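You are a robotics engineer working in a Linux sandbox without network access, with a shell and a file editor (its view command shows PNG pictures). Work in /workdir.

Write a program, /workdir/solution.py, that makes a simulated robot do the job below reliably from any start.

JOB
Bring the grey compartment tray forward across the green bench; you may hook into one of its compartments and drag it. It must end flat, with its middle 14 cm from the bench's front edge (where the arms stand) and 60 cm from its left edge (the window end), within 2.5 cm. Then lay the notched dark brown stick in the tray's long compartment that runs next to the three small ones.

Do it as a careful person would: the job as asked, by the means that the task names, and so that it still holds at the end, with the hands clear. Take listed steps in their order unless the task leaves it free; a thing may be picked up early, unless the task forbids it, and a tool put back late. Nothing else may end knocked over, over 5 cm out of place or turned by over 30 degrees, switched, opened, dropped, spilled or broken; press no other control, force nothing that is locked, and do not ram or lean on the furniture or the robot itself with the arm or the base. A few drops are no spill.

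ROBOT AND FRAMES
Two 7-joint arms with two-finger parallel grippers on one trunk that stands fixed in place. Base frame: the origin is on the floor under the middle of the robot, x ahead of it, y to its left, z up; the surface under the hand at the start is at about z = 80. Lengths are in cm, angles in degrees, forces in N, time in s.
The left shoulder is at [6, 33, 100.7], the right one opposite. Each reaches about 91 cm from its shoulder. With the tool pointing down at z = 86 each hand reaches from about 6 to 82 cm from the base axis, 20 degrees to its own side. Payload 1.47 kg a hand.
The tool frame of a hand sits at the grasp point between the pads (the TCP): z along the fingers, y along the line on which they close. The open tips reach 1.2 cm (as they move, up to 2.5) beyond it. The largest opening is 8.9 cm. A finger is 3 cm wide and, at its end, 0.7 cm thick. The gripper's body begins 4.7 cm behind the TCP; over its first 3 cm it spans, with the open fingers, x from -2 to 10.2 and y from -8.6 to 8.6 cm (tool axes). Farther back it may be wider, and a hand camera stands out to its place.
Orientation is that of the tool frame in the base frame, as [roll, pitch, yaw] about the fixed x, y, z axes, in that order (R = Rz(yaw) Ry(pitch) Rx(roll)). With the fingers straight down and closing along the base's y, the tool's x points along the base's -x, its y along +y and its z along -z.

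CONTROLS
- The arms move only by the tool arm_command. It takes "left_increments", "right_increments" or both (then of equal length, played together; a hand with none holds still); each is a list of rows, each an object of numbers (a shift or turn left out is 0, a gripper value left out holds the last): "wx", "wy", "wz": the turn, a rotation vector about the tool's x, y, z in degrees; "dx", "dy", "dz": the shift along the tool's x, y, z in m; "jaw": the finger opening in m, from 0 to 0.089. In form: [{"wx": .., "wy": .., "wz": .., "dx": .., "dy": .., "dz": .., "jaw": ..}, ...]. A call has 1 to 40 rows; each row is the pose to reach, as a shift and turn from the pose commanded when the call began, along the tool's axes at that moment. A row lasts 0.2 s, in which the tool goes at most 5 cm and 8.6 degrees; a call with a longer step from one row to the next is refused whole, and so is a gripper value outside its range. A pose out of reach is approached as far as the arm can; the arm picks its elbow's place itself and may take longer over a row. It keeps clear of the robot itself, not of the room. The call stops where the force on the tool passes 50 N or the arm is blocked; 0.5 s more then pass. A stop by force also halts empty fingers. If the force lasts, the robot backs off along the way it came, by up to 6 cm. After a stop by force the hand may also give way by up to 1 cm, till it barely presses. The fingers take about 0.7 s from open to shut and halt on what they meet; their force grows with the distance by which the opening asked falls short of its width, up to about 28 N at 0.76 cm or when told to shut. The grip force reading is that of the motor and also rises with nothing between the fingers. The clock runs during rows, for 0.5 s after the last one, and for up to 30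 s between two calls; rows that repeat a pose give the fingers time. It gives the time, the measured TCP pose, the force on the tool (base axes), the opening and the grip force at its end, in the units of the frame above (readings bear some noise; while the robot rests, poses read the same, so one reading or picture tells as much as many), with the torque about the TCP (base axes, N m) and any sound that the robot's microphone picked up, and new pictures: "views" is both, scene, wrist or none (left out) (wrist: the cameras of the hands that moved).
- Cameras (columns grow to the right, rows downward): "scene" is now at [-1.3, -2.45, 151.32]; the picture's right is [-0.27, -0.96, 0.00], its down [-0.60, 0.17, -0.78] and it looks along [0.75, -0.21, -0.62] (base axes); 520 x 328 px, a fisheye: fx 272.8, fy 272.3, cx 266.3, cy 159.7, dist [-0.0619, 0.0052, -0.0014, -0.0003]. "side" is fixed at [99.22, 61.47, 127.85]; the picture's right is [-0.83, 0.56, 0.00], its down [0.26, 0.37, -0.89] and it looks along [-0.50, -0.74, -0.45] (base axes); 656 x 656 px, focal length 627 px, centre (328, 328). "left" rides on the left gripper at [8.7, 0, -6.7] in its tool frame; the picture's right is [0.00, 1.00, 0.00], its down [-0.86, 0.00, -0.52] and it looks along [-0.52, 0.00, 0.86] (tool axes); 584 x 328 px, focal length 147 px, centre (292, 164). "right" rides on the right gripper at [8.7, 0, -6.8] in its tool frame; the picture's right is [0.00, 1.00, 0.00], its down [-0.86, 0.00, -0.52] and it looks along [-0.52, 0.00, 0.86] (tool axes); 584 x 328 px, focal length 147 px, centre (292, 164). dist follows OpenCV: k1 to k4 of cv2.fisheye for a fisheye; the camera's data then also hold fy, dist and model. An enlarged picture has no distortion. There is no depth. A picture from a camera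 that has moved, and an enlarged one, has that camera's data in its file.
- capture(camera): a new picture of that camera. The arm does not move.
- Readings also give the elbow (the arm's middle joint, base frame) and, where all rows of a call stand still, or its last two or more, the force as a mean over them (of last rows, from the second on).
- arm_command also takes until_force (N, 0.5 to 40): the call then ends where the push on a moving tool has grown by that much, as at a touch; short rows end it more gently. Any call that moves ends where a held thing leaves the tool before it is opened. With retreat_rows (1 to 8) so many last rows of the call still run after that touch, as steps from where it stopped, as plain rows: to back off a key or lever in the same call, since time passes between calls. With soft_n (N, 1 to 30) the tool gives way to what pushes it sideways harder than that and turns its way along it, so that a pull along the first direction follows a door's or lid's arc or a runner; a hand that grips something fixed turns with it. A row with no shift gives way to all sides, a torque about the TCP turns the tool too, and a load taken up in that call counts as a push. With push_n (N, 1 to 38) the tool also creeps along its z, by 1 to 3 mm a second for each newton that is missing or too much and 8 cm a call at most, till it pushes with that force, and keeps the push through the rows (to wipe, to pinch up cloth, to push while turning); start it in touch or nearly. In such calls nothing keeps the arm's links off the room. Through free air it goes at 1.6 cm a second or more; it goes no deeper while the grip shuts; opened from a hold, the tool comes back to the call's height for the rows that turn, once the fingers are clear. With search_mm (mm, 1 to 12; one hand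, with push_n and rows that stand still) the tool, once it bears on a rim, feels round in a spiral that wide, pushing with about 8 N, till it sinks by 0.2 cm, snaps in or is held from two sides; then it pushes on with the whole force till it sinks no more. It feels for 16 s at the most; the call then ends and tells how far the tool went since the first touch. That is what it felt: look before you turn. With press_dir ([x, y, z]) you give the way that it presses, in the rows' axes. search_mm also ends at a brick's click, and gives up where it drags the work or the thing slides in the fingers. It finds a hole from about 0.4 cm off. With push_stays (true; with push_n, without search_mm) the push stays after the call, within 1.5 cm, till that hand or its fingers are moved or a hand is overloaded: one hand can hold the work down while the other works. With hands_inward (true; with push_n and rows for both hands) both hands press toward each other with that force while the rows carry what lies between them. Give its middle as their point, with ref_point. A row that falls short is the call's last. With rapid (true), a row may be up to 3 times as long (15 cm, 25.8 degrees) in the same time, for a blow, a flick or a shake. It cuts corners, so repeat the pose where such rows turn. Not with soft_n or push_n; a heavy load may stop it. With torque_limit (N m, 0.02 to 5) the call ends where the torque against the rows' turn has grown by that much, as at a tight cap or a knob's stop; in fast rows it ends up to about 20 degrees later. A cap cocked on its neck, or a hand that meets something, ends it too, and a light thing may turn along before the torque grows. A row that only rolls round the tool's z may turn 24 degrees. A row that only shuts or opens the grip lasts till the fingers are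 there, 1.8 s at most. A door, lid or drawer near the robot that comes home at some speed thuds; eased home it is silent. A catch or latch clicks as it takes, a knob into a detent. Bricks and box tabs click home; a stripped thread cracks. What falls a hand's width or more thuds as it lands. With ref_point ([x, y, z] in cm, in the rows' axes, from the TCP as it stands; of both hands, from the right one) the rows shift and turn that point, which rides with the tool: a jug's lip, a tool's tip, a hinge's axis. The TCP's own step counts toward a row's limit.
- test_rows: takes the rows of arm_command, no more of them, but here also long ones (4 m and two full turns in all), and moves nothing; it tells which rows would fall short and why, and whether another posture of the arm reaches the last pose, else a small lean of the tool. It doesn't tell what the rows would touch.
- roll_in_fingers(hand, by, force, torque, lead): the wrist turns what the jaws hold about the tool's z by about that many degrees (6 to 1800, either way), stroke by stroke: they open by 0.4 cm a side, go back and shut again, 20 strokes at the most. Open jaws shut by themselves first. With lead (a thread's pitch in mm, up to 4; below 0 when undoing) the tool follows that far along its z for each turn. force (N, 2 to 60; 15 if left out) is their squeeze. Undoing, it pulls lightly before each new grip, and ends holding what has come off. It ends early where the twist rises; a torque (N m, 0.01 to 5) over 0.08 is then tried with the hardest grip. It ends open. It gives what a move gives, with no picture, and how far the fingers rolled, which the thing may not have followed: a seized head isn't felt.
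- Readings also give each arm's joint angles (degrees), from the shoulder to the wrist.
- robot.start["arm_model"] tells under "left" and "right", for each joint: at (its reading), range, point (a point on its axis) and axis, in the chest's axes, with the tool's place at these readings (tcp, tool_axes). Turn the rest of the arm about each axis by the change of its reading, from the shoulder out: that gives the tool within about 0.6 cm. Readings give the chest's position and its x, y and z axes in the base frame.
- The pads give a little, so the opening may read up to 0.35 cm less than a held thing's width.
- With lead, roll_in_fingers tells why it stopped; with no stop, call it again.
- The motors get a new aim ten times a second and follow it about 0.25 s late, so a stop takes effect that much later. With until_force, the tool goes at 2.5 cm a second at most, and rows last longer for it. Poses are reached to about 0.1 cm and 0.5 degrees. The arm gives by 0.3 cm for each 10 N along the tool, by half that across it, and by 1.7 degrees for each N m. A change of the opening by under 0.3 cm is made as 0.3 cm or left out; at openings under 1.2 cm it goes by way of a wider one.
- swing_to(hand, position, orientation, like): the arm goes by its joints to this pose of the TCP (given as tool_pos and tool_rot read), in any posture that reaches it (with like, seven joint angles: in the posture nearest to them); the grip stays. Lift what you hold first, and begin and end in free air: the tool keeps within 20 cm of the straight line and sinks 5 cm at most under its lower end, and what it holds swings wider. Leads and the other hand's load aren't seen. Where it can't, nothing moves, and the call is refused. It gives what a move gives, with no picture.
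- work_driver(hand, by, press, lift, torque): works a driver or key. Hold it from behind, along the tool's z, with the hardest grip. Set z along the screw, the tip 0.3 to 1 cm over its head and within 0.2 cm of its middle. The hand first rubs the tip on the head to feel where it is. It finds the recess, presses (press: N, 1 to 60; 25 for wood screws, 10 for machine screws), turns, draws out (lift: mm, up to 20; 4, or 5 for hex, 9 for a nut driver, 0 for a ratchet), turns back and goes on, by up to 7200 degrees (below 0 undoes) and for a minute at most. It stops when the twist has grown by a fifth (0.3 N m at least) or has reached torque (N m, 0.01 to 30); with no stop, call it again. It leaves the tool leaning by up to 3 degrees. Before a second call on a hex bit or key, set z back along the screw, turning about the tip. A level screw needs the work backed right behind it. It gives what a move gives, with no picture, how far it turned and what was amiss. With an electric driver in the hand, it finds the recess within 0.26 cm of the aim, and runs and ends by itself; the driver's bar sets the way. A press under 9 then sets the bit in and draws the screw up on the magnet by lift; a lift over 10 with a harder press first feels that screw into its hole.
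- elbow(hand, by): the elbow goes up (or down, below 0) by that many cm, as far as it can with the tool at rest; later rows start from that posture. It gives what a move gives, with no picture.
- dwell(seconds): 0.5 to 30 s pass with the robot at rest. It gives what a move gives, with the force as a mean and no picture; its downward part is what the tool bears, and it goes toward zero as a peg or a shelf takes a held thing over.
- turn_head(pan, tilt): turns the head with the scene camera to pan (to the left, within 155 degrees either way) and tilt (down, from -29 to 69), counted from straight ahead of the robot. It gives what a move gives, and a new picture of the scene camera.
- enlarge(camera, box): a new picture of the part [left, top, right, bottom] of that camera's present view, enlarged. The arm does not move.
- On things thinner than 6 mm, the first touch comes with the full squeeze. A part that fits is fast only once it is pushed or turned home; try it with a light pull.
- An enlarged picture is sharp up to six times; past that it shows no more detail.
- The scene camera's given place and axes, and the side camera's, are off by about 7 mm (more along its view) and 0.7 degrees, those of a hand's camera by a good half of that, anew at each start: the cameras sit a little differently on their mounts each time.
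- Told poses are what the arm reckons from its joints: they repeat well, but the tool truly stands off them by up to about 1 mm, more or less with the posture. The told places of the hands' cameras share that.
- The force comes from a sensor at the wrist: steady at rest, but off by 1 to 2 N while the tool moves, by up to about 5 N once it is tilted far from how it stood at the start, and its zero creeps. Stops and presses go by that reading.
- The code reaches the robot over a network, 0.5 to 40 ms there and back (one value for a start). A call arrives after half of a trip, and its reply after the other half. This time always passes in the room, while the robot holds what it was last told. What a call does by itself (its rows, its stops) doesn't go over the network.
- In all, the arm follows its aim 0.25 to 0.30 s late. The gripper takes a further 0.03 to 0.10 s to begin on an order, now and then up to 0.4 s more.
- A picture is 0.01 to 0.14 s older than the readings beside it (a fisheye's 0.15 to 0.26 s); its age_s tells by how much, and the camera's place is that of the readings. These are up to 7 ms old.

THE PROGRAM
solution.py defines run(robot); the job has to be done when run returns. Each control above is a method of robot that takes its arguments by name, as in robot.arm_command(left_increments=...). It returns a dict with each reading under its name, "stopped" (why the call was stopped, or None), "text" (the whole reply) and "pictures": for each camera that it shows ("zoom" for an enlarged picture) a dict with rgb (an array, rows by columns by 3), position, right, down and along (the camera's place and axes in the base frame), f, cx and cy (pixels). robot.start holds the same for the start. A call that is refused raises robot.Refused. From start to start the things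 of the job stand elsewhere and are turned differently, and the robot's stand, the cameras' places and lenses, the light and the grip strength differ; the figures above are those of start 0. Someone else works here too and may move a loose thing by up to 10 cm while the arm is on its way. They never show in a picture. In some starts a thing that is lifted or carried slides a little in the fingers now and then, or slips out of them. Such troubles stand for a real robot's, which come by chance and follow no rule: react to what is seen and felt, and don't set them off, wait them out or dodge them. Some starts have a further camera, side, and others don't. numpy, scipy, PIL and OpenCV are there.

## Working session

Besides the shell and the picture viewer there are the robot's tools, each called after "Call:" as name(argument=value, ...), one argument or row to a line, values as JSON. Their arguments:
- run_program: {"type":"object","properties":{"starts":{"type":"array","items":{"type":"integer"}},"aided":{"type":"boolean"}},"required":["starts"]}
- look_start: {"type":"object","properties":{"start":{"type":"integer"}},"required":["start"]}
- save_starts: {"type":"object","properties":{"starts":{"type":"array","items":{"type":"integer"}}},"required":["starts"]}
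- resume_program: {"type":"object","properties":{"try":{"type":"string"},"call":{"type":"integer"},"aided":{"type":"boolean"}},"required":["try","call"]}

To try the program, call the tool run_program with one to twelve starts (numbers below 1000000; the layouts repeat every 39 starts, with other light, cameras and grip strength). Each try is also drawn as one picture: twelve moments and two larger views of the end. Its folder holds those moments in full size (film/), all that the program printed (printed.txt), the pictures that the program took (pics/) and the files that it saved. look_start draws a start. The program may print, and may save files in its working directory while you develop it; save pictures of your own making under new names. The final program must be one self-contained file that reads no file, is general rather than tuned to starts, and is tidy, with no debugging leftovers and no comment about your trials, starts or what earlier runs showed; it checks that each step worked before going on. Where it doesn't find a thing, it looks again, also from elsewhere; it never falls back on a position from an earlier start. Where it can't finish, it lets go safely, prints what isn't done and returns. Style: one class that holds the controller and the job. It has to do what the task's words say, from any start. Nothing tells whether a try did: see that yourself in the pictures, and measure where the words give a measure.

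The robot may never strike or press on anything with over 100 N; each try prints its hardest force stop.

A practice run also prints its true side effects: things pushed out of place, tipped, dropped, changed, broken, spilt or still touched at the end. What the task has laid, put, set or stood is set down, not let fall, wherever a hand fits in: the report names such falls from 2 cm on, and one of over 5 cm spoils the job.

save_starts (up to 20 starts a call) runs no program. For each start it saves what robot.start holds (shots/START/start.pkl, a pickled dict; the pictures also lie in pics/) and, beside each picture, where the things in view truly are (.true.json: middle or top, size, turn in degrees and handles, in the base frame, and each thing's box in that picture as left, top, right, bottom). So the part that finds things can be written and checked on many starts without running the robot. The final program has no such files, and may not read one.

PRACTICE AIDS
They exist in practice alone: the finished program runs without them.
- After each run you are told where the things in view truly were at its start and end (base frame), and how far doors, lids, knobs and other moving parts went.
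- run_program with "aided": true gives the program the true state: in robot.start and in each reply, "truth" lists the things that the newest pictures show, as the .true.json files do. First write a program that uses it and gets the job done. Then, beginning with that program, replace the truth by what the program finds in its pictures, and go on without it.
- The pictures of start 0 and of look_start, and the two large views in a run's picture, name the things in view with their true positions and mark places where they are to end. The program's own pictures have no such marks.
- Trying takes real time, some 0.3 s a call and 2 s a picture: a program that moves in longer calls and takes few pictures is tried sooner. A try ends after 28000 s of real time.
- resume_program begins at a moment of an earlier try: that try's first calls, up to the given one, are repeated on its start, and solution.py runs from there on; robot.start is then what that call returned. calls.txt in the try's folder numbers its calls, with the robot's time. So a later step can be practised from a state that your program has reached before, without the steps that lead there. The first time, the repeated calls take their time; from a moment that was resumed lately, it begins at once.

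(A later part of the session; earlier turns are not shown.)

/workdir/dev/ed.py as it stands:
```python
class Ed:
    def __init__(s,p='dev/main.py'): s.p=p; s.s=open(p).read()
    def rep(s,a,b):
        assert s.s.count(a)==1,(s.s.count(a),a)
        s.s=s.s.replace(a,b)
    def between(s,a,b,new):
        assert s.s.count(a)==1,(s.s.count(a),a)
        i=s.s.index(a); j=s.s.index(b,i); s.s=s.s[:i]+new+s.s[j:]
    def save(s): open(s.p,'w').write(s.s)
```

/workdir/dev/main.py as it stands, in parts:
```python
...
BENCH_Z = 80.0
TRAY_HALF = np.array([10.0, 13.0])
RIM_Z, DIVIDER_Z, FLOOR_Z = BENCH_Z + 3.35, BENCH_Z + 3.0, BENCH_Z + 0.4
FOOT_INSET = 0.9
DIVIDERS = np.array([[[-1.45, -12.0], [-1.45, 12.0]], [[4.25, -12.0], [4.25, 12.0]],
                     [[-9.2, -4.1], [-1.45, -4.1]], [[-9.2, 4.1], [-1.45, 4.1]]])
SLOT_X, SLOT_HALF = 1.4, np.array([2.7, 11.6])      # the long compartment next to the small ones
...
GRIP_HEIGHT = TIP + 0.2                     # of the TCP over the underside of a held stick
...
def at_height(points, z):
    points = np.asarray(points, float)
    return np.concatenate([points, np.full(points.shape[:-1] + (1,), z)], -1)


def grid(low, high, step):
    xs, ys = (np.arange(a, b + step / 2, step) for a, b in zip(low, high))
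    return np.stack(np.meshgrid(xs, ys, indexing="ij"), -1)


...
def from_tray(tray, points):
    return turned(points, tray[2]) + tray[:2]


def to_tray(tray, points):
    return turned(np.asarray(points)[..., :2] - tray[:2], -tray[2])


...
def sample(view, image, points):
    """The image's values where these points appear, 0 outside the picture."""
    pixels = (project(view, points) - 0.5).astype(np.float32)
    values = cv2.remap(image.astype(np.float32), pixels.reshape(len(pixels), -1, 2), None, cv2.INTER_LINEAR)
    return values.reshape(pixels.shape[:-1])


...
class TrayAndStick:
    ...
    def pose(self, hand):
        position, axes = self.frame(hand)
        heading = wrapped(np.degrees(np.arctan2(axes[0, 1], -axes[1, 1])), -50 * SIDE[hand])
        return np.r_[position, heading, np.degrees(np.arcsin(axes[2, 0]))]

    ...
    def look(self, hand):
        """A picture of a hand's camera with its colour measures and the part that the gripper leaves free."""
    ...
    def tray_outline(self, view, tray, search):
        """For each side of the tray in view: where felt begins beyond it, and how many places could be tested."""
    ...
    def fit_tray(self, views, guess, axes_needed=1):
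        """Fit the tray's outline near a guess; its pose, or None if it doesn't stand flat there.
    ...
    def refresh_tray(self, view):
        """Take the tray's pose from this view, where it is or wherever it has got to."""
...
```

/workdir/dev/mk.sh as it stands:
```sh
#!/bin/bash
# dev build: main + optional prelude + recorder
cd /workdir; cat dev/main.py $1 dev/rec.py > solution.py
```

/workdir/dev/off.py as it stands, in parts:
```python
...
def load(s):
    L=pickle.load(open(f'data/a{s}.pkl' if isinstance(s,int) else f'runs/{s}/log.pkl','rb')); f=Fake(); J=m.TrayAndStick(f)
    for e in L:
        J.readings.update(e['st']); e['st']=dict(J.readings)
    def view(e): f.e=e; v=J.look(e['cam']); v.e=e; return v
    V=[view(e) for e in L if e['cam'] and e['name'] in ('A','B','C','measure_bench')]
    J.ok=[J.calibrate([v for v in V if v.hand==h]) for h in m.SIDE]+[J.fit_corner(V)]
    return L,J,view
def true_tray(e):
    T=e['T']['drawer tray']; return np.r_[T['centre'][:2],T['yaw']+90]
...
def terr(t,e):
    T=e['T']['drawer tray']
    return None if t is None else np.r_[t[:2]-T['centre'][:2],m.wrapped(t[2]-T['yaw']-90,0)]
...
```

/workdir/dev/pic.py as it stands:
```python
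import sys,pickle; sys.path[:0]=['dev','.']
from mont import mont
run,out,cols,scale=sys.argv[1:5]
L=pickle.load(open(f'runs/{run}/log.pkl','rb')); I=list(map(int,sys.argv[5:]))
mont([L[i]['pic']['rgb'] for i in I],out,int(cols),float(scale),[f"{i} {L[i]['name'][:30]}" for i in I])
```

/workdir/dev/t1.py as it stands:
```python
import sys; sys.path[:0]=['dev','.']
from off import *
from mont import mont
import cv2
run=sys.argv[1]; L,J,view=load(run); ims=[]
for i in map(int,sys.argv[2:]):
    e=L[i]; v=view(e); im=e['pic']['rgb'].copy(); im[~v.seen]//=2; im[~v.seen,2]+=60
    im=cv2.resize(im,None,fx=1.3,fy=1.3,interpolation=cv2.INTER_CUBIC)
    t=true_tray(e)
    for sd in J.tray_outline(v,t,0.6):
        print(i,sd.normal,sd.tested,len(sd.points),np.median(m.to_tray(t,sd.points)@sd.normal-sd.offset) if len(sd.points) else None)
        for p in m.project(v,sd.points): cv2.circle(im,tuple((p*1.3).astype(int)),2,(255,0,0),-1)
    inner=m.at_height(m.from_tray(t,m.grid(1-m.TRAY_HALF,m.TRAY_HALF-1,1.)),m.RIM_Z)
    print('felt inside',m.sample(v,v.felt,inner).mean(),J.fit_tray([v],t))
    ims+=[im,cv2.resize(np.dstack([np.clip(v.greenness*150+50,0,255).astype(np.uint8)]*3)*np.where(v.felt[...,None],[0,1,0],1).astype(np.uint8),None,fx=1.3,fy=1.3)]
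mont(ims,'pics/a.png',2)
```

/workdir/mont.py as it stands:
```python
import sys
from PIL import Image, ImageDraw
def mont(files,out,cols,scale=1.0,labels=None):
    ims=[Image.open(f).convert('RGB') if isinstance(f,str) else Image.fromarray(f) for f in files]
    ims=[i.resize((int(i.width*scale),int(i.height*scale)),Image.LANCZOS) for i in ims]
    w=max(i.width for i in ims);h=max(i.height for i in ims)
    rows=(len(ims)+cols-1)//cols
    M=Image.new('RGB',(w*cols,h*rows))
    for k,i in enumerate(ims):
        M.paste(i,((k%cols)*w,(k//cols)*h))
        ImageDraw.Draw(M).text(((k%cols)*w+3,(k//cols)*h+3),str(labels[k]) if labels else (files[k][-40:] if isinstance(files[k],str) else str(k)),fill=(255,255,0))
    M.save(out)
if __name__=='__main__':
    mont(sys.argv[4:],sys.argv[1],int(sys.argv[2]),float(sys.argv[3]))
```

```bash
cd /workdir; python3 - <<'EOF'
import sys; sys.path.insert(0,'dev')
from ed import Ed
e=Ed()
e.rep("BENCH_Z + 3.35,","BENCH_Z + 3.4,")
e.rep("CARRY_Z = BENCH_Z + 4.8 + GRIP_HEIGHT","CARRY_Z = BENCH_Z + 4.5 + GRIP_HEIGHT")
e.rep("""            beyond = eye @ normal - TRAY_HALF[axis]
            shows_foot = beyond * (RIM_Z - BENCH_Z) > FOOT_INSET * (view.position[2] - RIM_Z)
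""","""            lever = TRAY_HALF[axis] - eye @ normal
            shows_foot = -lever * (RIM_Z - BENCH_Z) > FOOT_INSET * (view.position[2] - RIM_Z)
""")
e.rep("""                yield SimpleNamespace(axis=axis, normal=normal, offset=TRAY_HALF[axis] - inset, tested=usable.sum(),
                                      weight=0.4 if shows_foot else 1.0, points=rays[found, first[found]])
""","""                yield SimpleNamespace(axis=axis, normal=normal, offset=TRAY_HALF[axis] - inset, lever=lever,
                                      weight=0.4 if shows_foot else 1.0, tested=usable.sum(),
                                      points=rays[found, first[found]])
""")
e.between("        From close by only the sides","    def refresh_tray",'''        From close by only the sides across one axis may show; the guess then stands for the other axis.
        A fourth unknown scales the outline about the camera, whose height is known least well.
        """
        tray = np.array(guess, float)
        for search in (2.5, 1.2, 1.0):
            sides = [side for view in views for side in self.tray_outline(view, tray, search)]

            def misfit(trial):
                gaps = [side.weight * (to_tray(trial, side.points) @ side.normal - side.offset - trial[3] * side.lever)
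                        for side in sides]
                return np.concatenate(gaps + [0.02 * (trial[:3] - guess), [3.0 * trial[3]]])

            fit = least_squares(misfit, least_squares(misfit, np.r_[tray, 0], loss="soft_l1", f_scale=0.3).x,
                                loss="cauchy", f_scale=0.15)
            tray = fit.x[:3]
        axes = np.array([side.axis for side in sides for _ in side.points], int)
        close = np.bincount(axes[np.abs(fit.fun[:-4]) < 0.3], minlength=2)
        if (close >= 10).sum() < axes_needed or close.sum() < 0.55 * sum(side.tested for side in sides):
            return None
        inner = at_height(from_tray(tray, grid(1.5 - TRAY_HALF, TRAY_HALF - 1.5, 1.0)), RIM_Z)
        if abs(fit.x[3]) > 0.08 or any(sample(view, view.felt, inner).mean() > 0.02 for view in views):
            return None
        return tray

    def centre_on_slot(self, view):
        """Shift the tray's pose until the two long dividers lie on their bright top edges in a close view."""
        shifts = np.arange(-0.5, 0.51, 0.02)
        along = to_tray(self.tray, view.position)[1] + np.arange(-5, 5, 0.2)
        ridge = 0.0
        for x, (flank, weight) in itertools.product(DIVIDERS[:2, 0, 0], ((-0.3, -1), (0.0, 2), (0.3, -1))):
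            band = np.stack(np.meshgrid(x + flank + shifts, along[np.abs(along) < SLOT_HALF[1]]), -1)
            points = at_height(from_tray(self.tray, band), DIVIDER_Z)
            seen = (sample(view, view.seen, points) > 0.99).all(1)
            if seen.sum() < 10:
                return
            ridge += weight * np.log(sample(view, view.grey, points)[seen] + 10).mean(0)
        self.tray = np.r_[from_tray(self.tray, [shifts[ridge.argmax()], 0]), self.tray[2]]

''')
e.rep("""            self.refresh_tray(self.look(hand))
            if np.linalg.norm(self.tray[:2] - expected[:2]) < 0.6:
""","""            view = self.look(hand)
            self.refresh_tray(view)
            if np.linalg.norm(self.tray[:2] - expected[:2]) < 1.0:
                self.centre_on_slot(view)
""")
e.save()
EOF
cat > dev/t2.py <<'EOF'
"""tracking fits on every close view of the recorded runs"""
import sys,glob; sys.path[:0]=['dev','.']
from off import *
rng=np.random.default_rng(0)
for run in sorted(sum([glob.glob(f'runs/{a}*') for a in sys.argv[1:]],[])):
    L,J,view=load(run[5:]); out=[]; E=[]
    for i,e in enumerate(L[:70]):
        if e['cam'] and e['name'].split('<')[0] in('take_divider','drag_tray','lay_in_tray') and 'drawer tray' in e['fresh']:
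            v=view(e); t=true_tray(e); f=J.fit_tray([v],t+rng.normal(0,.15,3)*[1,1,5])
            if f is None: out.append(f'NONE{i}'); continue
            E.append(terr(f,e))
            if e['name']=='lay_in_tray' and abs(m.to_tray(t,J.pose(e['cam']))[1])<5:
                J.tray=f; J.centre_on_slot(v); out.append(f"over {terr(f,e)[0]:.2f}->{terr(J.tray,e)[0]:.2f}")
    print(run[5:],np.abs(E).max(0),' '.join(out))
EOF
python3 dev/t2.py 008 009
```

```text
008_start0 [0.1  0.21 0.95] over -0.10->-0.18
008_start1 [0.1  0.2  0.68] over 0.08->0.02
008_start2 [0.13 0.2  0.64] over -0.00->-0.02
008_start3 [0.08 0.06 0.55] 
009_start10 [0.35 0.18 0.92] over 0.07->-0.13
009_start11 [0.11 0.15 0.22] over -0.01->-0.15
009_start4 [0.36 0.19 0.63] over 0.25->0.09
009_start5 [0.11 0.14 1.09] 
009_start6 [0.31 0.09 0.28] 
009_start7 [0.13 0.23 0.41] over 0.07->-0.13
009_start8 [0.28 0.26 0.39] over -0.28->-0.22
009_start9 [0.16 0.16 0.67] 
```

```bash
cd /workdir; dev/mk.sh
```

```text
(no output)
```

Call:
run_program(
  starts=[5,12,13,14,15,16,17,18,19],
  aided=true,
)

```text
start 5: the program ran to its end; ended at 263 s after 199 calls; force stops 0; side effects: none; picture: runs/010_start5/film.png
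truly, at the start (base frame, cm): drawer tray middle [75.3, 5.4, 81.7], turned -90.0 degrees; green bench front strip top [50.5, 5.0, 80.0], turned -90.0 degrees; notched wooden stick middle [53.1, -5.1, 80.9], turned -110.0 degrees; tray top [76.7, 5.4, 80.4], turned -90.0 degrees; lolly stick middle [65.3, 47.5, 80.1], turned -92.0 degrees
truly, at the end (base frame, cm): drawer tray middle [50.9, 19.8, 81.8], turned -90.0 degrees; green bench front strip top [50.5, 5.0, 80.0], turned -90.0 degrees; notched wooden stick middle [52.3, 1.1, 80.9], turned 180.0 degrees; tray top [52.3, 19.8, 80.4], turned -90.0 degrees; wired motor middle [72.5, -17.3, 80.8], turned 90.0 degrees; wood offcut middle [66.5, -48.0, 80.5], turned -35.0 degrees; wood offcut middle [68.0, -39.0, 80.5], turned -75.0 degrees; sanding block middle [71.0, -58.0, 81.5], turned -10.0 degrees; black push-in terminal middle [80.7, -24.1, 80.9], turned to 0.0 degrees (shut 0.0, open 90.0); battery box switch middle [82.6, -25.0, 83.0], slid to -0.0 (shut 0.0, open 0.8); sawn pine block middle [75.0, -33.5, 81.0], turned 5.0 degrees; wood offcut middle [77.5, -47.0, 80.4], turned 5.0 degrees; battery box middle [83.9, -25.0, 81.3], turned -90.0 degrees; rechargeable block battery middle [85.0, -25.0, 83.8], turned -90.0 degrees
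truly, parts that move: black push-in terminal turns from 0 (shut) to 90 (open) degrees: 0 at the start, 0 to 0 on the way, 0 at the end; battery box switch slides from 0 (shut) to 8 (open) mm: -0 at the start, -0 to -0 on the way, -0 at the end; red push-in terminal turns from 0 (shut) to 90 (open) degrees: 0 at the start, 0 to 0 on the way, 0 at the end; glue gun trigger slides from 0 (shut) to 12 (open) mm: -0 at the start, -0 to -0 on the way, -0 at the end; wired motor shaft turns from 0 (shut) to 360 (open) degrees: 0 at the start, 0 to 0 on the way, 0 at the end
Looking again: the stick slipped out of the fingers.
Looking again: the tray is not where it was.
Looking again: the tray is not where it was.
Looking again: the tray is not where it was.
Looking again: the tray is not where it was.
Looking again: the tray is not where it was.
Looking again: the tray is not where it was.
Looking again: the tray is not where it was.
Looking again: the tray is not where it was.
Looking again: the tray is not where it was.
Looking again: the tray is not where it was.
Not done: the stick was not seen lying in the long compartment.
clock 263.3 calls 200 cpu 12.3

start 12: the program ran to its end; ended at 84 s after 67 calls; force stops 0; side effects: none; picture: runs/010_start12/film.png
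truly, at the start (base frame, cm): drawer tray middle [66.7, 4.9, 81.7], turned -90.0 degrees; green bench front strip top [40.5, 0.0, 80.0], turned -90.0 degrees; notched wooden stick middle [49.2, -2.5, 80.9], turned 57.0 degrees; tray top [68.1, 4.9, 80.4], turned -90.0 degrees; wired motor middle [62.5, -22.3, 80.8], turned 90.0 degrees; lolly stick middle [55.3, 42.5, 80.1], turned -92.0 degrees; black push-in terminal middle [70.7, -29.1, 80.9], turned to 0.0 degrees (shut 0.0, open 90.0); hot glue stick middle [62.9, 38.1, 80.3], turned -171.0 degrees; battery box switch middle [72.6, -30.0, 83.0], slid to -0.0 (shut 0.0, open 0.8); hot glue stick middle [64.6, 36.5, 80.3], turned 177.0 degrees; sawn pine block middle [65.0, -38.5, 81.0], turned 5.0 degrees; wood offcut middle [58.0, -44.0, 80.5], turned -75.0 degrees; lolly stick middle [57.5, 44.0, 80.1], turned -87.0 degrees; rechargeable block battery middle [75.0, -30.0, 83.8], turned -90.0 degrees; hot glue stick middle [66.7, 37.0, 80.3], turned 4.0 degrees; battery box middle [73.9, -30.0, 81.3], turned -90.0 degrees
truly, at the end (base frame, cm): drawer tray middle [40.6, 14.9, 81.8], turned -90.0 degrees; green bench front strip top [40.5, 0.0, 80.0], turned -90.0 degrees; notched wooden stick middle [41.8, 11.7, 81.3], turned 0.0 degrees; tray top [42.0, 14.9, 80.4], turned -90.0 degrees; wired motor middle [62.5, -22.3, 80.8], turned 90.0 degrees; battery box switch middle [72.6, -30.0, 83.0], slid to -0.0 (shut 0.0, open 0.8); black push-in terminal middle [70.7, -29.1, 80.9], turned to 0.0 degrees (shut 0.0, open 90.0); rechargeable block battery middle [75.0, -30.0, 83.8], turned -90.0 degrees; battery box middle [73.9, -30.0, 81.3], turned -90.0 degrees; hot glue stick middle [64.6, 36.5, 80.3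], turned 177.0 degrees; hot glue stick middle [62.9, 38.1, 80.3], turned -171.0 degrees; sawn pine block middle [65.0, -38.5, 81.0], turned 5.0 degrees; hot glue stick middle [66.7, 37.0, 80.3], turned 4.0 degrees; lolly stick middle [55.3, 42.5, 80.1], turned -92.0 degrees; glue gun trigger middle [78.7, 33.7, 82.0], slid to -0.0 (shut 0.0, open 1.2); hot glue gun middle [79.2, 32.7, 82.0], turned 0.0 degrees
truly, parts that move: black push-in terminal turns from 0 (shut) to 90 (open) degrees: 0 at the start, 0 to 0 on the way, 0 at the end; battery box switch slides from 0 (shut) to 8 (open) mm: -0 at the start, -0 to -0 on the way, -0 at the end; red push-in terminal turns from 0 (shut) to 90 (open) degrees: 0 at the start, 0 to 0 on the way, 0 at the end; glue gun trigger slides from 0 (shut) to 12 (open) mm: -0 at the start, -0 to -0 on the way, -0 at the end; glue gun switch slides from 0 (shut) to 8 (open) mm: 8 at the start, 8 to 8 on the way, 8 at the end
Done: the tray stands 0.2 cm from its place and the stick lies in it.
clock 84.3 calls 68 cpu 4.6

start 13: the program ran to its end; ended at 72 s after 59 calls; force stops 0; side effects: none; picture: runs/010_start13/film.png
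truly, at the start (base frame, cm): drawer tray middle [77.3, 8.2, 81.7], turned -90.0 degrees; green bench front strip top [45.5, 0.0, 80.0], turned -90.0 degrees; notched wooden stick middle [57.6, -16.5, 80.9], turned 57.0 degrees; tray top [78.7, 8.2, 80.4], turned -90.0 degrees; wired motor middle [67.5, -22.3, 80.8], turned 90.0 degrees; battery box switch middle [77.5, -30.0, 83.0], slid to -0.0 (shut 0.0, open 0.8); sawn pine block middle [70.0, -38.5, 81.0], turned 5.0 degrees; wood offcut middle [63.0, -44.0, 80.5], turned -75.0 degrees
truly, at the end (base frame, cm): drawer tray middle [45.7, 15.2, 81.8], turned -90.0 degrees; green bench front strip top [45.5, 0.0, 80.0], turned -90.0 degrees; notched wooden stick middle [47.1, 11.9, 81.3], turned 0.0 degrees; tray top [47.1, 15.1, 80.4], turned -90.0 degrees; wired motor middle [67.5, -22.3, 80.8], turned 90.0 degrees; battery box switch middle [77.5, -30.0, 83.0], slid to -0.0 (shut 0.0, open 0.8); rechargeable block battery middle [80.0, -30.0, 83.8], turned -90.0 degrees; hot glue stick middle [69.7, 36.5, 80.3], turned 177.0 degrees; hot glue stick middle [67.9, 38.1, 80.3], turned -171.0 degrees; sawn pine block middle [70.0, -38.5, 81.0], turned 5.0 degrees; battery box middle [78.8, -30.0, 81.3], turned -90.0 degrees; hot glue stick middle [71.7, 37.0, 80.3], turned 4.0 degrees; lolly stick middle [60.3, 42.5, 80.1], turned -92.0 degrees; wood offcut middle [63.0, -44.0, 80.5], turned -75.0 degrees; lolly stick middle [62.5, 44.0, 80.1], turned -87.0 degrees; hot glue stick middle [80.0, 38.1, 82.0], turned 0.0 degrees
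truly, parts that move: battery box switch slides from 0 (shut) to 8 (open) mm: -0 at the start, -0 to -0 on the way, -0 at the end; red push-in terminal turns from 0 (shut) to 90 (open) degrees: 0 at the start, 0 to 0 on the way, 0 at the end; glue gun trigger slides from 0 (shut) to 12 (open) mm: -0 at the start, -0 to -0 on the way, -0 at the end; glue gun switch slides from 0 (shut) to 8 (open) mm: 8 at the start, 8 to 8 on the way, 8 at the end; black push-in terminal turns from 0 (shut) to 90 (open) degrees: 0 at the start, 0 to 0 on the way, 0 at the end
Done: the tray stands 0.7 cm from its place and the stick lies in it.
clock 71.7 calls 60 cpu 4.1

start 14: the program ran to its end; ended at 102 s after 81 calls; force stops 0; side effects: none; picture: runs/010_start14/film.png
truly, at the start (base frame, cm): drawer tray middle [74.3, -0.2, 81.7], turned -90.0 degrees; green bench front strip top [45.5, 0.0, 80.0], turned -90.0 degrees; notched wooden stick middle [55.5, -10.8, 80.9], turned -9.0 degrees; tray top [75.7, -0.2, 80.4], turned -90.0 degrees; wired motor middle [67.5, -22.3, 80.8], turned 90.0 degrees; lolly stick middle [60.3, 42.5, 80.1], turned -92.0 degrees; hot glue stick middle [67.9, 38.1, 80.3], turned -171.0 degrees; hot glue stick middle [69.7, 36.5, 80.3], turned 177.0 degrees; lolly stick middle [62.5, 44.0, 80.1], turned -87.0 degrees; wood offcut middle [63.0, -44.0, 80.5], turned -75.0 degrees; sawn pine block middle [70.0, -38.5, 81.0], turned 5.0 degrees; hot glue stick middle [71.7, 37.0, 80.3], turned 4.0 degrees; battery box switch middle [77.5, -30.0, 83.0], slid to -0.0 (shut 0.0, open 0.8); rechargeable block battery middle [80.0, -30.0, 83.8], turned -90.0 degrees; battery box middle [78.8, -30.0, 81.3], turned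 -90.0 degrees
truly, at the end (base frame, cm): drawer tray middle [46.4, 14.9, 81.8], turned -89.0 degrees; green bench front strip top [45.5, 0.0, 80.0], turned -90.0 degrees; notched wooden stick middle [47.9, 11.8, 81.3], turned 1.0 degrees; tray top [47.8, 14.9, 80.4], turned -89.0 degrees; wired motor middle [67.5, -22.3, 80.8], turned 90.0 degrees; battery box switch middle [77.5, -30.0, 83.0], slid to -0.0 (shut 0.0, open 0.8); rechargeable block battery middle [80.0, -30.0, 83.8], turned -90.0 degrees; hot glue stick middle [69.7, 36.5, 80.3], turned 177.0 degrees; hot glue stick middle [67.9, 38.1, 80.3], turned -171.0 degrees; sawn pine block middle [70.0, -38.5, 81.0], turned 5.0 degrees; battery box middle [78.8, -30.0, 81.3], turned -90.0 degrees; hot glue stick middle [71.7, 37.0, 80.3], turned 4.0 degrees; lolly stick middle [60.3, 42.5, 80.1], turned -92.0 degrees; wood offcut middle [63.0, -44.0, 80.5], turned -75.0 degrees; lolly stick middle [62.5, 44.0, 80.1], turned -87.0 degrees; hot glue stick middle [80.0, 38.1, 82.0], turned 0.0 degrees
truly, parts that move: battery box switch slides from 0 (shut) to 8 (open) mm: -0 at the start, -0 to -0 on the way, -0 at the end; red push-in terminal turns from 0 (shut) to 90 (open) degrees: 0 at the start, 0 to 0 on the way, 0 at the end; glue gun trigger slides from 0 (shut) to 12 (open) mm: -0 at the start, -0 to -0 on the way, -0 at the end; glue gun switch slides from 0 (shut) to 8 (open) mm: 8 at the start, 8 to 8 on the way, 8 at the end; black push-in terminal turns from 0 (shut) to 90 (open) degrees: 0 at the start, 0 to 0 on the way, 0 at the end
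Looking again: the stick slipped out of the fingers.
Looking again: the tray is not where it was.
Done: the tray stands 0.5 cm from its place and the stick lies in it.
clock 102.1 calls 82 cpu 5.3

start 15: the program ran to its end; ended at 57 s after 46 calls; force stops 0; side effects: none; picture: runs/010_start15/film.png
truly, at the start (base frame, cm): drawer tray middle [75.9, 7.8, 81.7], turned -90.0 degrees; green bench front strip top [50.5, 5.0, 80.0], turned -90.0 degrees; notched wooden stick middle [62.7, -16.1, 80.9], turned 79.0 degrees; tray top [77.3, 7.8, 80.4], turned -90.0 degrees; lolly stick middle [65.3, 47.5, 80.1], turned -92.0 degrees; lolly stick middle [67.5, 49.0, 80.1], turned -87.0 degrees
truly, at the end (base frame, cm): drawer tray middle [51.1, 20.1, 81.8], turned -90.0 degrees; green bench front strip top [50.5, 5.0, 80.0], turned -90.0 degrees; notched wooden stick middle [52.5, 17.2, 81.3], turned -179.0 degrees; tray top [52.5, 20.1, 80.4], turned -90.0 degrees; white motor lead middle [71.4, -20.3, 80.9]; wired motor middle [72.5, -17.3, 80.8], turned 90.0 degrees; blue motor lead middle [73.3, -20.6, 80.9]; sawn pine block middle [75.0, -33.5, 81.0], turned 5.0 degrees; wood offcut middle [68.0, -39.0, 80.5], turned -75.0 degrees; battery box switch middle [82.5, -25.0, 83.0], slid to -0.0 (shut 0.0, open 0.8); black push-in terminal middle [80.7, -24.1, 80.9], turned to 0.0 degrees (shut 0.0, open 90.0); red push-in terminal middle [80.7, -25.9, 80.9], turned to 0.0 degrees (shut 0.0, open 90.0); rechargeable block battery middle [85.0, -25.0, 83.8], turned -90.0 degrees; battery box middle [83.8, -25.0, 81.3], turned -90.0 degrees; hot glue stick middle [74.7, 41.5, 80.3], turned 177.0 degrees; hot glue stick middle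 [72.9, 43.1, 80.3], turned -171.0 degrees
truly, parts that move: red push-in terminal turns from 0 (shut) to 90 (open) degrees: 0 at the start, 0 to 0 on the way, 0 at the end; black push-in terminal turns from 0 (shut) to 90 (open) degrees: 0 at the start, 0 to 0 on the way, 0 at the end; battery box switch slides from 0 (shut) to 8 (open) mm: -0 at the start, -0 to -0 on the way, -0 at the end; glue gun trigger slides from 0 (shut) to 12 (open) mm: -0 at the start, -0 to -0 on the way, -0 at the end; wired motor shaft turns from 0 (shut) to 360 (open) degrees: 0 at the start, 0 to 0 on the way, 0 at the end
Done: the tray stands 0.1 cm from its place and the stick lies in it.
clock 57.0 calls 47 cpu 3.3

start 16: the program ran to its end; ended at 59 s after 46 calls; force stops 0; side effects: none; picture: runs/010_start16/film.png
truly, at the start (base frame, cm): drawer tray middle [78.3, 3.7, 81.7], turned -90.0 degrees; green bench front strip top [45.5, 5.0, 80.0], turned -90.0 degrees; notched wooden stick middle [57.7, -11.9, 80.9], turned 37.0 degrees; tray top [79.7, 3.7, 80.4], turned -90.0 degrees; wired motor middle [67.5, -17.3, 80.8], turned 90.0 degrees; lolly stick middle [60.3, 47.5, 80.1], turned -92.0 degrees; wood offcut middle [63.0, -39.0, 80.5], turned -75.0 degrees; sawn pine block middle [70.0, -33.5, 81.0], turned 5.0 degrees; hot glue stick middle [67.9, 43.1, 80.3], turned -171.0 degrees; hot glue stick middle [69.7, 41.5, 80.3], turned 177.0 degrees; lolly stick middle [62.5, 49.0, 80.1], turned -87.0 degrees; black push-in terminal middle [75.7, -24.1, 80.9], turned to 0.0 degrees (shut 0.0, open 90.0); hot glue stick middle [71.7, 42.0, 80.3], turned 4.0 degrees; rechargeable block battery middle [80.0, -25.0, 83.8], turned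 -90.0 degrees; battery box middle [78.8, -25.0, 81.3], turned -90.0 degrees; wood offcut middle [61.5, -48.0, 80.5], turned -35.0 degrees
truly, at the end (base frame, cm): drawer tray middle [46.2, 19.9, 81.8], turned -90.0 degrees; green bench front strip top [45.5, 5.0, 80.0], turned -90.0 degrees; notched wooden stick middle [47.7, 16.8, 81.3], turned 0.0 degrees; tray top [47.6, 19.9, 80.4], turned -90.0 degrees; wired motor middle [67.5, -17.3, 80.8], turned 90.0 degrees; black push-in terminal middle [75.7, -24.1, 80.9], turned to 0.0 degrees (shut 0.0, open 90.0); sawn pine block middle [70.0, -33.5, 81.0], turned 5.0 degrees; rechargeable block battery middle [80.0, -25.0, 83.8], turned -90.0 degrees; wood offcut middle [63.0, -39.0, 80.5], turned -75.0 degrees; battery box middle [78.8, -25.0, 81.3], turned -90.0 degrees; hot glue stick middle [69.7, 41.5, 80.3], turned 177.0 degrees; hot glue stick middle [67.9, 43.1, 80.3], turned -171.0 degrees; medium push-on pulley middle [97.1, -21.1, 105.5], turned -90.0 degrees; hot glue stick middle [71.7, 42.0, 80.3], turned 4.0 degrees; push-on toy wheel middle [97.1, -10.4, 105.5], turned -90.0 degrees; spare motor middle [98.2, 13.0, 105.9], turned 88.0 degrees
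truly, parts that move: black push-in terminal turns from 0 (shut) to 90 (open) degrees: 0 at the start, 0 to 0 on the way, 0 at the end; glue gun trigger slides from 0 (shut) to 12 (open) mm: -0 at the start, -0 to -0 on the way, -0 at the end; red push-in terminal turns from 0 (shut) to 90 (open) degrees: 0 at the start, 0 to 0 on the way, 0 at the end; battery box switch slides from 0 (shut) to 8 (open) mm: -0 at the start, -0 to -0 on the way, -0 at the end
Done: the tray stands 0.5 cm from its place and the stick lies in it.
clock 59.2 calls 47 cpu 3.6

start 17: the program ran to its end; ended at 85 s after 67 calls; force stops 0; side effects: none; picture: runs/010_start17/film.png
truly, at the start (base frame, cm): drawer tray middle [76.1, 6.1, 81.7], turned -90.0 degrees; green bench front strip top [45.5, 0.0, 80.0], turned -90.0 degrees; notched wooden stick middle [54.7, -5.7, 80.9], turned -47.0 degrees; tray top [77.5, 6.1, 80.4], turned -90.0 degrees; lolly stick middle [60.3, 42.5, 80.1], turned -92.0 degrees; hot glue stick middle [67.9, 38.1, 80.3], turned -171.0 degrees; lolly stick middle [62.5, 44.0, 80.1], turned -87.0 degrees; white motor lead middle [66.4, -25.3, 80.9]; hot glue stick middle [69.7, 36.5, 80.3], turned 177.0 degrees; wired motor middle [67.5, -22.3, 80.8], turned 90.0 degrees; white motor lead end middle [65.2, -27.9, 80.1], turned 26.0 degrees; blue motor lead middle [68.3, -25.6, 80.9]; hot glue stick middle [71.7, 37.0, 80.3], turned 4.0 degrees
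truly, at the end (base frame, cm): drawer tray middle [46.3, 14.7, 81.8], turned -89.0 degrees; green bench front strip top [45.5, 0.0, 80.0], turned -90.0 degrees; notched wooden stick middle [47.8, 11.4, 81.3], turned 1.0 degrees; tray top [47.7, 14.7, 80.4], turned -89.0 degrees; wired motor middle [67.5, -22.3, 80.8], turned 90.0 degrees; white motor lead middle [66.4, -25.3, 80.9]; blue motor lead middle [68.3, -25.6, 80.9]; white motor lead end middle [65.2, -27.9, 80.1], turned 26.0 degrees; rechargeable block battery middle [80.0, -30.0, 83.8], turned -90.0 degrees; hot glue stick middle [69.7, 36.5, 80.3], turned 177.0 degrees; hot glue stick middle [67.9, 38.1, 80.3], turned -171.0 degrees; sawn pine block middle [70.0, -38.5, 81.0], turned 5.0 degrees; battery box middle [78.8, -30.0, 81.3], turned -90.0 degrees; hot glue stick middle [71.7, 37.0, 80.3], turned 4.0 degrees; lolly stick middle [60.3, 42.5, 80.1], turned -92.0 degrees; wood offcut middle [63.0, -44.0, 80.5], turned -75.0 degrees
truly, parts that move: battery box switch slides from 0 (shut) to 8 (open) mm: -0 at the start, -0 to -0 on the way, -0 at the end; black push-in terminal turns from 0 (shut) to 90 (open) degrees: 0 at the start, 0 to 0 on the way, 0 at the end; red push-in terminal turns from 0 (shut) to 90 (open) degrees: 0 at the start, 0 to 0 on the way, 0 at the end; wired motor shaft turns from 0 (shut) to 360 (open) degrees: 0 at the start, 0 to 0 on the way, 0 at the end; glue gun trigger slides from 0 (shut) to 12 (open) mm: -0 at the start, -0 to -0 on the way, -0 at the end; glue gun switch slides from 0 (shut) to 8 (open) mm: 8 at the start, 8 to 8 on the way, 8 at the end
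Done: the tray stands 0.5 cm from its place and the stick lies in it.
clock 85.2 calls 68 cpu 4.6

start 18: the program ran to its end; ended at 59 s after 46 calls; force stops 0; side effects: none; picture: runs/010_start18/film.png
truly, at the start (base frame, cm): drawer tray middle [78.9, 1.8, 81.7], turned -90.0 degrees; green bench front strip top [50.5, 0.0, 80.0], turned -90.0 degrees; notched wooden stick middle [57.0, -26.1, 80.9], turned 17.0 degrees; tray top [80.3, 1.8, 80.4], turned -90.0 degrees; wired motor middle [72.5, -22.3, 80.8], turned 90.0 degrees; wood offcut middle [68.0, -44.0, 80.5], turned -75.0 degrees; sawn pine block middle [75.0, -38.5, 81.0], turned 5.0 degrees; lolly stick middle [65.3, 42.5, 80.1], turned -92.0 degrees; black push-in terminal middle [80.7, -29.1, 80.9], turned to 0.0 degrees (shut 0.0, open 90.0); hot glue stick middle [72.9, 38.1, 80.3], turned -171.0 degrees; lolly stick middle [67.5, 44.0, 80.1], turned -87.0 degrees; hot glue stick middle [74.7, 36.5, 80.3], turned 177.0 degrees; wood offcut middle [66.5, -53.0, 80.5], turned -35.0 degrees; rechargeable block battery middle [85.0, -30.0, 83.8], turned -90.0 degrees
truly, at the end (base frame, cm): drawer tray middle [51.3, 14.9, 81.8], turned -90.0 degrees; green bench front strip top [50.5, 0.0, 80.0], turned -90.0 degrees; notched wooden stick middle [52.7, 11.8, 81.3], turned 0.0 degrees; tray top [52.7, 14.9, 80.4], turned -90.0 degrees; wired motor middle [72.5, -22.3, 80.8], turned 90.0 degrees; black push-in terminal middle [80.7, -29.1, 80.9], turned to 0.0 degrees (shut 0.0, open 90.0); battery box switch middle [82.5, -30.0, 83.0], slid to -0.0 (shut 0.0, open 0.8); hot glue stick middle [74.7, 36.5, 80.3], turned 177.0 degrees; hot glue stick middle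 [72.9, 38.1, 80.3], turned -171.0 degrees; lolly stick middle [65.3, 42.5, 80.1], turned -92.0 degrees; red push-in terminal middle [80.7, -30.9, 80.9], turned to 0.0 degrees (shut 0.0, open 90.0); sawn pine block middle [75.0, -38.5, 81.0], turned 5.0 degrees; rechargeable block battery middle [85.0, -30.0, 83.8], turned -90.0 degrees; hot glue stick middle [76.7, 37.0, 80.3], turned 4.0 degrees; wood offcut middle [68.0, -44.0, 80.5], turned -75.0 degrees; lolly stick middle [67.5, 44.0, 80.1], turned -87.0 degrees
truly, parts that move: black push-in terminal turns from 0 (shut) to 90 (open) degrees: 0 at the start, 0 to 0 on the way, 0 at the end; red push-in terminal turns from 0 (shut) to 90 (open) degrees: 0 at the start, 0 to 0 on the way, 0 at the end; battery box switch slides from 0 (shut) to 8 (open) mm: -0 at the start, -0 to -0 on the way, -0 at the end; glue gun trigger slides from 0 (shut) to 12 (open) mm: -0 at the start, -0 to -0 on the way, -0 at the end; wired motor shaft turns from 0 (shut) to 360 (open) degrees: 0 at the start, 0 to 0 on the way, 0 at the end
Done: the tray stands 0.3 cm from its place and the stick lies in it.
clock 58.8 calls 47 cpu 3.5

start 19: the program ran to its end; ended at 56 s after 46 calls; force stops 0; side effects: none; picture: runs/010_start19/film.png
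truly, at the start (base frame, cm): drawer tray middle [76.5, 9.9, 81.7], turned -90.0 degrees; green bench front strip top [50.5, 0.0, 80.0], turned -90.0 degrees; notched wooden stick middle [56.1, -6.0, 80.9], turned 127.0 degrees; tray top [77.9, 9.9, 80.4], turned -90.0 degrees; wired motor middle [72.5, -22.3, 80.8], turned 90.0 degrees; wood offcut middle [68.0, -44.0, 80.5], turned -75.0 degrees; lolly stick middle [65.3, 42.5, 80.1], turned -92.0 degrees; sawn pine block middle [75.0, -38.5, 81.0], turned 5.0 degrees; black push-in terminal middle [80.7, -29.1, 80.9], turned to 0.0 degrees (shut 0.0, open 90.0)
truly, at the end (base frame, cm): drawer tray middle [51.2, 14.9, 81.8], turned -90.0 degrees; green bench front strip top [50.5, 0.0, 80.0], turned -90.0 degrees; notched wooden stick middle [52.6, 11.8, 81.3], turned -180.0 degrees; tray top [52.6, 14.9, 80.4], turned -90.0 degrees; wired motor middle [72.5, -22.3, 80.8], turned 90.0 degrees; black push-in terminal middle [80.7, -29.1, 80.9], turned to 0.0 degrees (shut 0.0, open 90.0); battery box switch middle [82.5, -30.0, 83.0], slid to -0.0 (shut 0.0, open 0.8); hot glue stick middle [74.7, 36.5, 80.3], turned 177.0 degrees; hot glue stick middle [72.9, 38.1, 80.3], turned -171.0 degrees; lolly stick middle [65.3, 42.5, 80.1], turned -92.0 degrees; red push-in terminal middle [80.7, -30.9, 80.9], turned to 0.0 degrees (shut 0.0, open 90.0); sawn pine block middle [75.0, -38.5, 81.0], turned 5.0 degrees; rechargeable block battery middle [85.0, -30.0, 83.8], turned -90.0 degrees; hot glue stick middle [76.7, 37.0, 80.3], turned 4.0 degrees; wood offcut middle [68.0, -44.0, 80.5], turned -75.0 degrees; lolly stick middle [67.5, 44.0, 80.1], turned -87.0 degrees
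truly, parts that move: black push-in terminal turns from 0 (shut) to 90 (open) degrees: 0 at the start, 0 to 0 on the way, 0 at the end; battery box switch slides from 0 (shut) to 8 (open) mm: -0 at the start, -0 to -0 on the way, -0 at the end; red push-in terminal turns from 0 (shut) to 90 (open) degrees: 0 at the start, 0 to 0 on the way, 0 at the end; glue gun trigger slides from 0 (shut) to 12 (open) mm: -0 at the start, -0 to -0 on the way, -0 at the end
Done: the tray stands 0.1 cm from its place and the stick lies in it.
clock 55.9 calls 47 cpu 3.3
```

```bash
cd /workdir; python3 dev/ana.py 010 | cut -c1-330; python3 dev/trace.py 010_start5 28 62 | cut -c1-200; python3 dev/trace.py 010_start14 45 66 | cut -c1-200
```

```text
010_start5 200 surveys 12 miss 0.2 stick [  1.4 -18.7] z80.9 terr 0.21@137 serr 0.24@89 | STOP35(move<lay_in_tray) pose is now the measured one; layl@82.80; layl@82.73; layl@82.73; layl@82.72; layl@85.27; layl@82.70; layl@82.73; layl@82.68; layl@84.85; STOP196(move<lay_aside<let_go) pose is now the measured one
010_start12 68 surveys 4 miss 0.4 stick [ 1.2 -3.2] z81.3 terr 0.21@66 serr 3.21@11 | layl@82.63;  tray moved [5.3 2.1] in 29..30(move<approach<take_d);  tray moved [1.5 0.6] in 30..31(set_jaw<take_divider); layr@83.16
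010_start13 60 surveys 4 miss 0.4 stick [ 1.4 -3.3] z81.3 terr 0.71@58 serr 0.21@11 |  tray moved [-5.5  2.2] in 14..15(move<take_divider<dr);  tray moved [-1.8  0.8] in 15..16(feel_to<take_divider); layr@83.15
010_start14 82 surveys 5 miss 0.4 stick [ 1.45 -3.13] z81.3 terr 0.30@62 serr 0.32@47 |  tray moved [3. 5.] in 11..12(move<approach<take_d);  tray moved [1.9 3.3] in 12..13(set_jaw<take_divider); STOP38(move<lay_in_tray) pose is now the measured one; layl@82.76; layr@83.07
010_start15 47 surveys 3 miss 0.1 stick [ 1.4 -2.9] z81.3 terr 0.19@36 serr 0.20@29 | layr@83.14
010_start16 47 surveys 3 miss 0.2 stick [ 1.5 -3.1] z81.3 terr 0.37@27 serr 0.24@45 | layr@83.15
010_start17 68 surveys 4 miss 0.4 stick [ 1.44 -3.33] z81.3 terr 0.44@66 serr 0.26@50 | layr@82.67;  tray moved [-1.1  5. ] in 28..29(move<take_divider<dr); STOP30(feel_to<take_divider<d) as far along as the tool got; layr@83.12
010_start18 47 surveys 3 miss 0.3 stick [ 1.4 -3.1] z81.3 terr 0.26@27 serr 0.20@27 | layr@83.14
010_start19 47 surveys 3 miss 0.2 stick [ 1.4 -3.1] z81.3 terr 0.14@11 serr 0.30@45 | layr@83.09
28 35 mv move<approach<inspect_stick<pick_stick l[ 51.4  -4.2  92.8 -20.7   0.1] g8.9 r[ 46.  -45.1 103.8   0.1   0.3] g8.9
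29 0 PIC inspect_stick<pick_stick left stick=[ 53.2  -5.2  80.5 -19.5   0. ] true[53.1 -5.1 80.9],-20,0
30 36 mv move<pick_stick l[ 53.2  -5.2  85.8 -19.6   0.1] g4.5
31 38 mv feel_to<pick_stick l[ 53.2  -5.2  82.7 -19.6   0.1] g4.5
32 0 PIC stick_between_fingers<pick_stick left
33 39 mv set_jaw<pick_stick l[ 53.2  -5.3  82.7 -19.6  -0.3] g2.0
34 41 mv move<lift_stick<pick_stick l[ 53.2  -5.2  87.2 -19.6  -0.4] g2.0
35 42 mv move<lay_in_tray l[ 52.8  -2.3  87.1 -49.9   0. ] g0.0 STOP stopped in row 5 (left hand): the held t
36 44 mv set_jaw<let_go l[ 52.9  -2.3  87.1 -49.9   0. ] g2.0
37 45 mv move<rise<let_go l[ 52.9  -2.3  91.2 -49.9   0. ] g2.0
38 48 mv move<survey l[ 56.   17.  109.9  -0.1  24. ] g8.9 r[ 56.  -17.  110.   -0.1  24.1] g8.9
39 0 PIC survey left
40 0 PIC survey right tray=[51.  20.  -0.1] true[50.9 19.8 81.8],0,0 stick=[ 53.   -3.4  80.5 -37.    0. ] true[52.9 -3.5 80.9],-36,0
41 51 mv move<approach<inspect_stick<pick_stick l[ 51.3  -2.3  93.1 -37.1   0.1] g8.9 r[ 46.  -45.1 104.    0.1  -0.3] g8.9
42 0 PIC inspect_stick<pick_stick left stick=[ 53.   -3.5  80.5 -36.2   0. ] true[52.9 -3.5 80.9],-36,0
43 52 mv move<pick_stick l[ 53.   -3.5  85.7 -36.1  -0.3] g4.4
44 54 mv feel_to<pick_stick l[ 53.   -3.6  82.7 -36.1   0.2] g4.4
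45 0 PIC stick_between_fingers<pick_stick left
46 56 mv set_jaw<pick_stick l[ 53.   -3.6  82.8 -36.1   0.2] g2.0
47 57 mv move<lift_stick<pick_stick l[ 53.   -3.7  87.2 -36.1   0.2] g2.0
48 60 mv move<lay_in_tray l[ 52.4   1.9  87.2 -89.9  -0.1] g2.0
49 0 PIC lay_in_tray left
50 61 mv move<lay_aside<let_go l[ 53.   -3.1  87.2 -90.3  -0.4] g2.0
51 64 mv feel_to<set_down<lay_aside<let_go l[ 53.1  -3.   82.8 -89.8   0.3] g2.0 STOP stopped in row 3 (left hand): the force 
52 65 mv set_jaw<set_down<lay_aside<let_go l[ 53.1  -3.   82.8 -89.8   0.3] g2.4
53 67 mv move<set_down<lay_aside<let_go l[ 53.1  -3.1  89.2 -89.8  -0.1] g2.4
54 70 mv move<survey l[ 56.   17.1 110.   -0.   23.9] g8.9 r[ 56.  -17.  110.   -0.2  23.9] g8.9
55 0 PIC survey left
56 0 PIC survey right tray=[51.  20.  -0.2] true[50.9 19.8 81.8],0,0 stick=[ 52.9  -2.9  80.5 -90.5   0. ] true[53.  -3.  80.9],-90,0
57 74 mv move<approach<inspect_stick<pick_stick l[ 52.9  -1.   92.9 -90.5   0.2] g8.9 r[ 46.  -45.1 103.9  -0.1   0.2] g8.9
58 0 PIC inspect_stick<pick_stick left stick=[ 53.   -3.   80.5 -89.2   0. ] true[53.  -3.  80.9],-90,0
59 76 mv move<pick_stick l[ 53.1  -3.   85.7 -89.5  -0.5] g4.5
60 78 mv feel_to<pick_stick l[ 53.   -3.   82.8 -89.    0.2] g4.5
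61 0 PIC stick_between_fingers<pick_stick left
62 79 mv set_jaw<pick_stick l[ 53.   -3.   82.8 -89.    0.2] g2.0
45 0 PIC inspect_stick<pick_stick left
46 58 mv move<approach<inspect_stick<pick_stick l[ 49.4  -2.8  93.1 -88.2   0.1] g8.9 r[ 46.  -45.  104.    0.1   0. ] g8.8
47 0 PIC inspect_stick<pick_stick left tray=[46.3 14.8  1.1] true[46.3 14.9 81.8],1,0 stick=[ 49.5  -3.8  80.5 -88.    0. ] true[49.4 -4.1 80.9],92,0
48 59 mv move<pick_stick l[ 49.5  -3.8  87.6 -88.2  -0.3] g4.5
49 62 mv feel_to<pick_stick l[ 49.4  -3.9  82.8 -87.7   0.2] g4.5
50 0 PIC stick_between_fingers<pick_stick left
51 63 mv set_jaw<pick_stick l[ 49.4  -3.8  82.8 -87.7   0.2] g2.0
52 65 mv move<lift_stick<pick_stick l[ 49.5  -3.8  87.2 -87.7   0.2] g2.0
53 66 mv move<lay_in_tray l[ 48.   -3.4  87.2 -88.9   0.2] g2.0
54 0 PIC lay_in_tray left
55 67 mv move<lay_aside<let_go l[ 48.2  -8.1  87.1 -88.9  -0.3] g2.0
56 70 mv feel_to<set_down<lay_aside<let_go l[ 48.2  -8.1  82.8 -88.9   0. ] g2.0 STOP stopped in row 3 (left hand): the force 
57 71 mv set_jaw<set_down<lay_aside<let_go l[ 48.2  -8.1  82.8 -88.9  -0.1] g2.4
58 73 mv move<set_down<lay_aside<let_go l[ 48.2  -8.1  89.2 -88.9  -0.1] g2.4
59 74 mv move<rise<let_go l[ 48.2  -8.   91.3 -88.9   0. ] g2.4
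60 78 mv move<survey l[ 56.1  16.9 109.9  -0.2  23.8] g8.9 r[ 56.  -17.  110.   -0.1  24. ] g8.8
61 0 PIC survey left
62 0 PIC survey right tray=[46.6 15.   0.9] true[46.3 14.9 81.8],1,0 stick=[ 48.3  -8.   80.5 -88.3   0. ] true[48.2 -8.3 80.9],91,0
63 82 mv move<approach<inspect_stick<pick_stick l[ 46.   45.  103.9  -0.1   0.4] g8.9 r[ 48.3 -10.1  93.   91.9  -0.1] g8.8
64 0 PIC inspect_stick<pick_stick right stick=[ 48.3  -8.3  80.5 -88.9   0. ] true[48.2 -8.3 80.9],91,0
65 83 mv move<pick_stick r[48.4 -8.3 85.7 91.3 -0.1] g4.5
66 85 mv feel_to<pick_stick r[48.4 -8.3 82.7 90.8  0.4] g4.5
```

```bash
cd /workdir; python3 - <<'EOF'
import sys,pickle,glob; sys.path[:0]=['dev','.']
from trace import *
L=pickle.load(open('runs/010_start5/log.pkl','rb'))
for i,e in enumerate(L):
    if 'feel_to<set_down' in e['name'] and pose(e['st'],'left')[2]>84:
        for k in (i-2,i-1,i,i+1):
            st=L[k]['st']
            if 'left_force' in st: print(k,L[k]['name'][:30],pose(st,'left'),st['left_force'],st['left_ft_torque'],st['left_joint angles'],st['left_elbow'],(st.get('stopped') or '')[:150])
EOF
python3 dev/trace.py 010_start12 9 16 | cut -c1-200; python3 dev/pic.py 010_start12 pics/b.png 2 1.3 10 11; python3 dev/t1.py 010_start13 57 58; python3 mont.py pics/c.png 1 1 pics/a.png pics/b.png;  python3 -c "
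from PIL import Image; i=Image.open('pics/c.png'); i.crop((0,0,i.width,i.height//2+430)).save('pics/c.png')"
```

```text
115 move<lay_aside<let_go [ 53.   -3.1  87.2 -90.3  -0.2] [-0.1, 0.4, 0.0] [-0.06, -0.02, 0.0] [58.6, 31.2, -25.9, 93.7, 15.1, 58.6, -62.2] [17.98, 17.81, 123.31] 
116 feel_to<set_down<lay_aside<let [ 53.1  -3.   85.3 -90.3  -0.2] [0.1, 0.1, 0.1] [-0.03, 0.02, 0.0] [58.1, 32.7, -25.1, 94.7, 15.7, 56.2, -62.6] [18.4, 17.29, 122.78] stopped in row 2 (left hand): the held thing left the tool; the commanded pose is now the measured one
117 set_jaw<let_go [ 53.1  -3.1  85.3 -90.3  -0.2] [0.0, 0.3, 0.3] [-0.06, 0.0, 0.0] [58.1, 32.7, -25.1, 94.7, 15.7, 56.2, -62.6] [18.4, 17.29, 122.78] 
180 move<lay_aside<let_go [ 53.1  -3.1  87.2 -90.3   0.2] [0.2, 0.2, -0.1] [-0.03, 0.03, 0.0] [64.8, 33.1, -34.0, 93.6, 20.9, 59.5, -65.8] [17.0, 16.49, 122.9] 
181 feel_to<set_down<lay_aside<let [ 53.1  -3.   84.8 -90.3   0.2] [0.3, 0.3, 0.1] [-0.04, 0.04, 0.0] [64.1, 34.8, -32.8, 94.9, 21.8, 56.6, -66.5] [17.5, 16.0, 122.2] stopped in row 2 (left hand): the held thing left the tool; the commanded pose is now the measured one
182 set_jaw<let_go [ 53.1  -3.   84.8 -90.3   0.1] [0.3, 0.2, 0.1] [-0.02, 0.03, 0.0] [64.1, 34.8, -32.8, 95.0, 21.8, 56.6, -66.5] [17.38, 16.0, 122.29] 
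9 12 mv move<survey l[ 56.   17.  110.    0.   23.7] g8.9 r[ 56.  -17.  110.   -0.1  24.1] g8.9
10 0 PIC survey left
11 0 PIC survey right tray=[66.6  4.8 -0. ] true[66.7  4.9 81.7],0,0 stick=[ 51.9  -4.3  80.5 -30.2   0. ] true[49.2 -2.5 80.9],147,0
12 15 mv move<approach<inspect_stick<pick_stick l[ 44.9  -0.1  92.9 -30.3  19.9] g8.9 r[ 46.  -45.1 104.1   0.3   0.1] g8.9
13 0 PIC inspect_stick<pick_stick left
14 16 mv move<approach<inspect_stick<pick_stick l[ 51.   -3.7  93.  -30.1   0.1] g8.9 r[ 46.1 -45.  104.   -0.2   0.1] g8.9
15 0 PIC inspect_stick<pick_stick left tray=[66.6  4.9  0. ] true[66.7  4.9 81.7],0,0 stick=[ 49.1  -2.4  80.5 -32.9   0. ] true[49.2 -2.5 80.9],147,0
16 18 mv move<approach<inspect_stick<pick_stick l[ 47.4  -1.3  93.  -33.1   0. ] g8.9 r[ 46.  -45.  104.   -0.2   0.1] g8.9
57 [1. 0.] 37 37 0.240000000000002
57 [-1. -0.] 37 37 0.28000000000000114
57 [0. 1.] 26 26 0.23999999999999844
57 [-0. -1.] 6 6 0.28000000000000114
felt inside 0.0 [46.07 15.18 -0.58]
58 [1. 0.] 37 37 0.20000000000000284
58 [-1. -0.] 10 10 0.1599999999999966
58 [0. 1.] 26 26 0.16000000000000014
felt inside 0.0 [45.99 14.57 -0.09]
```

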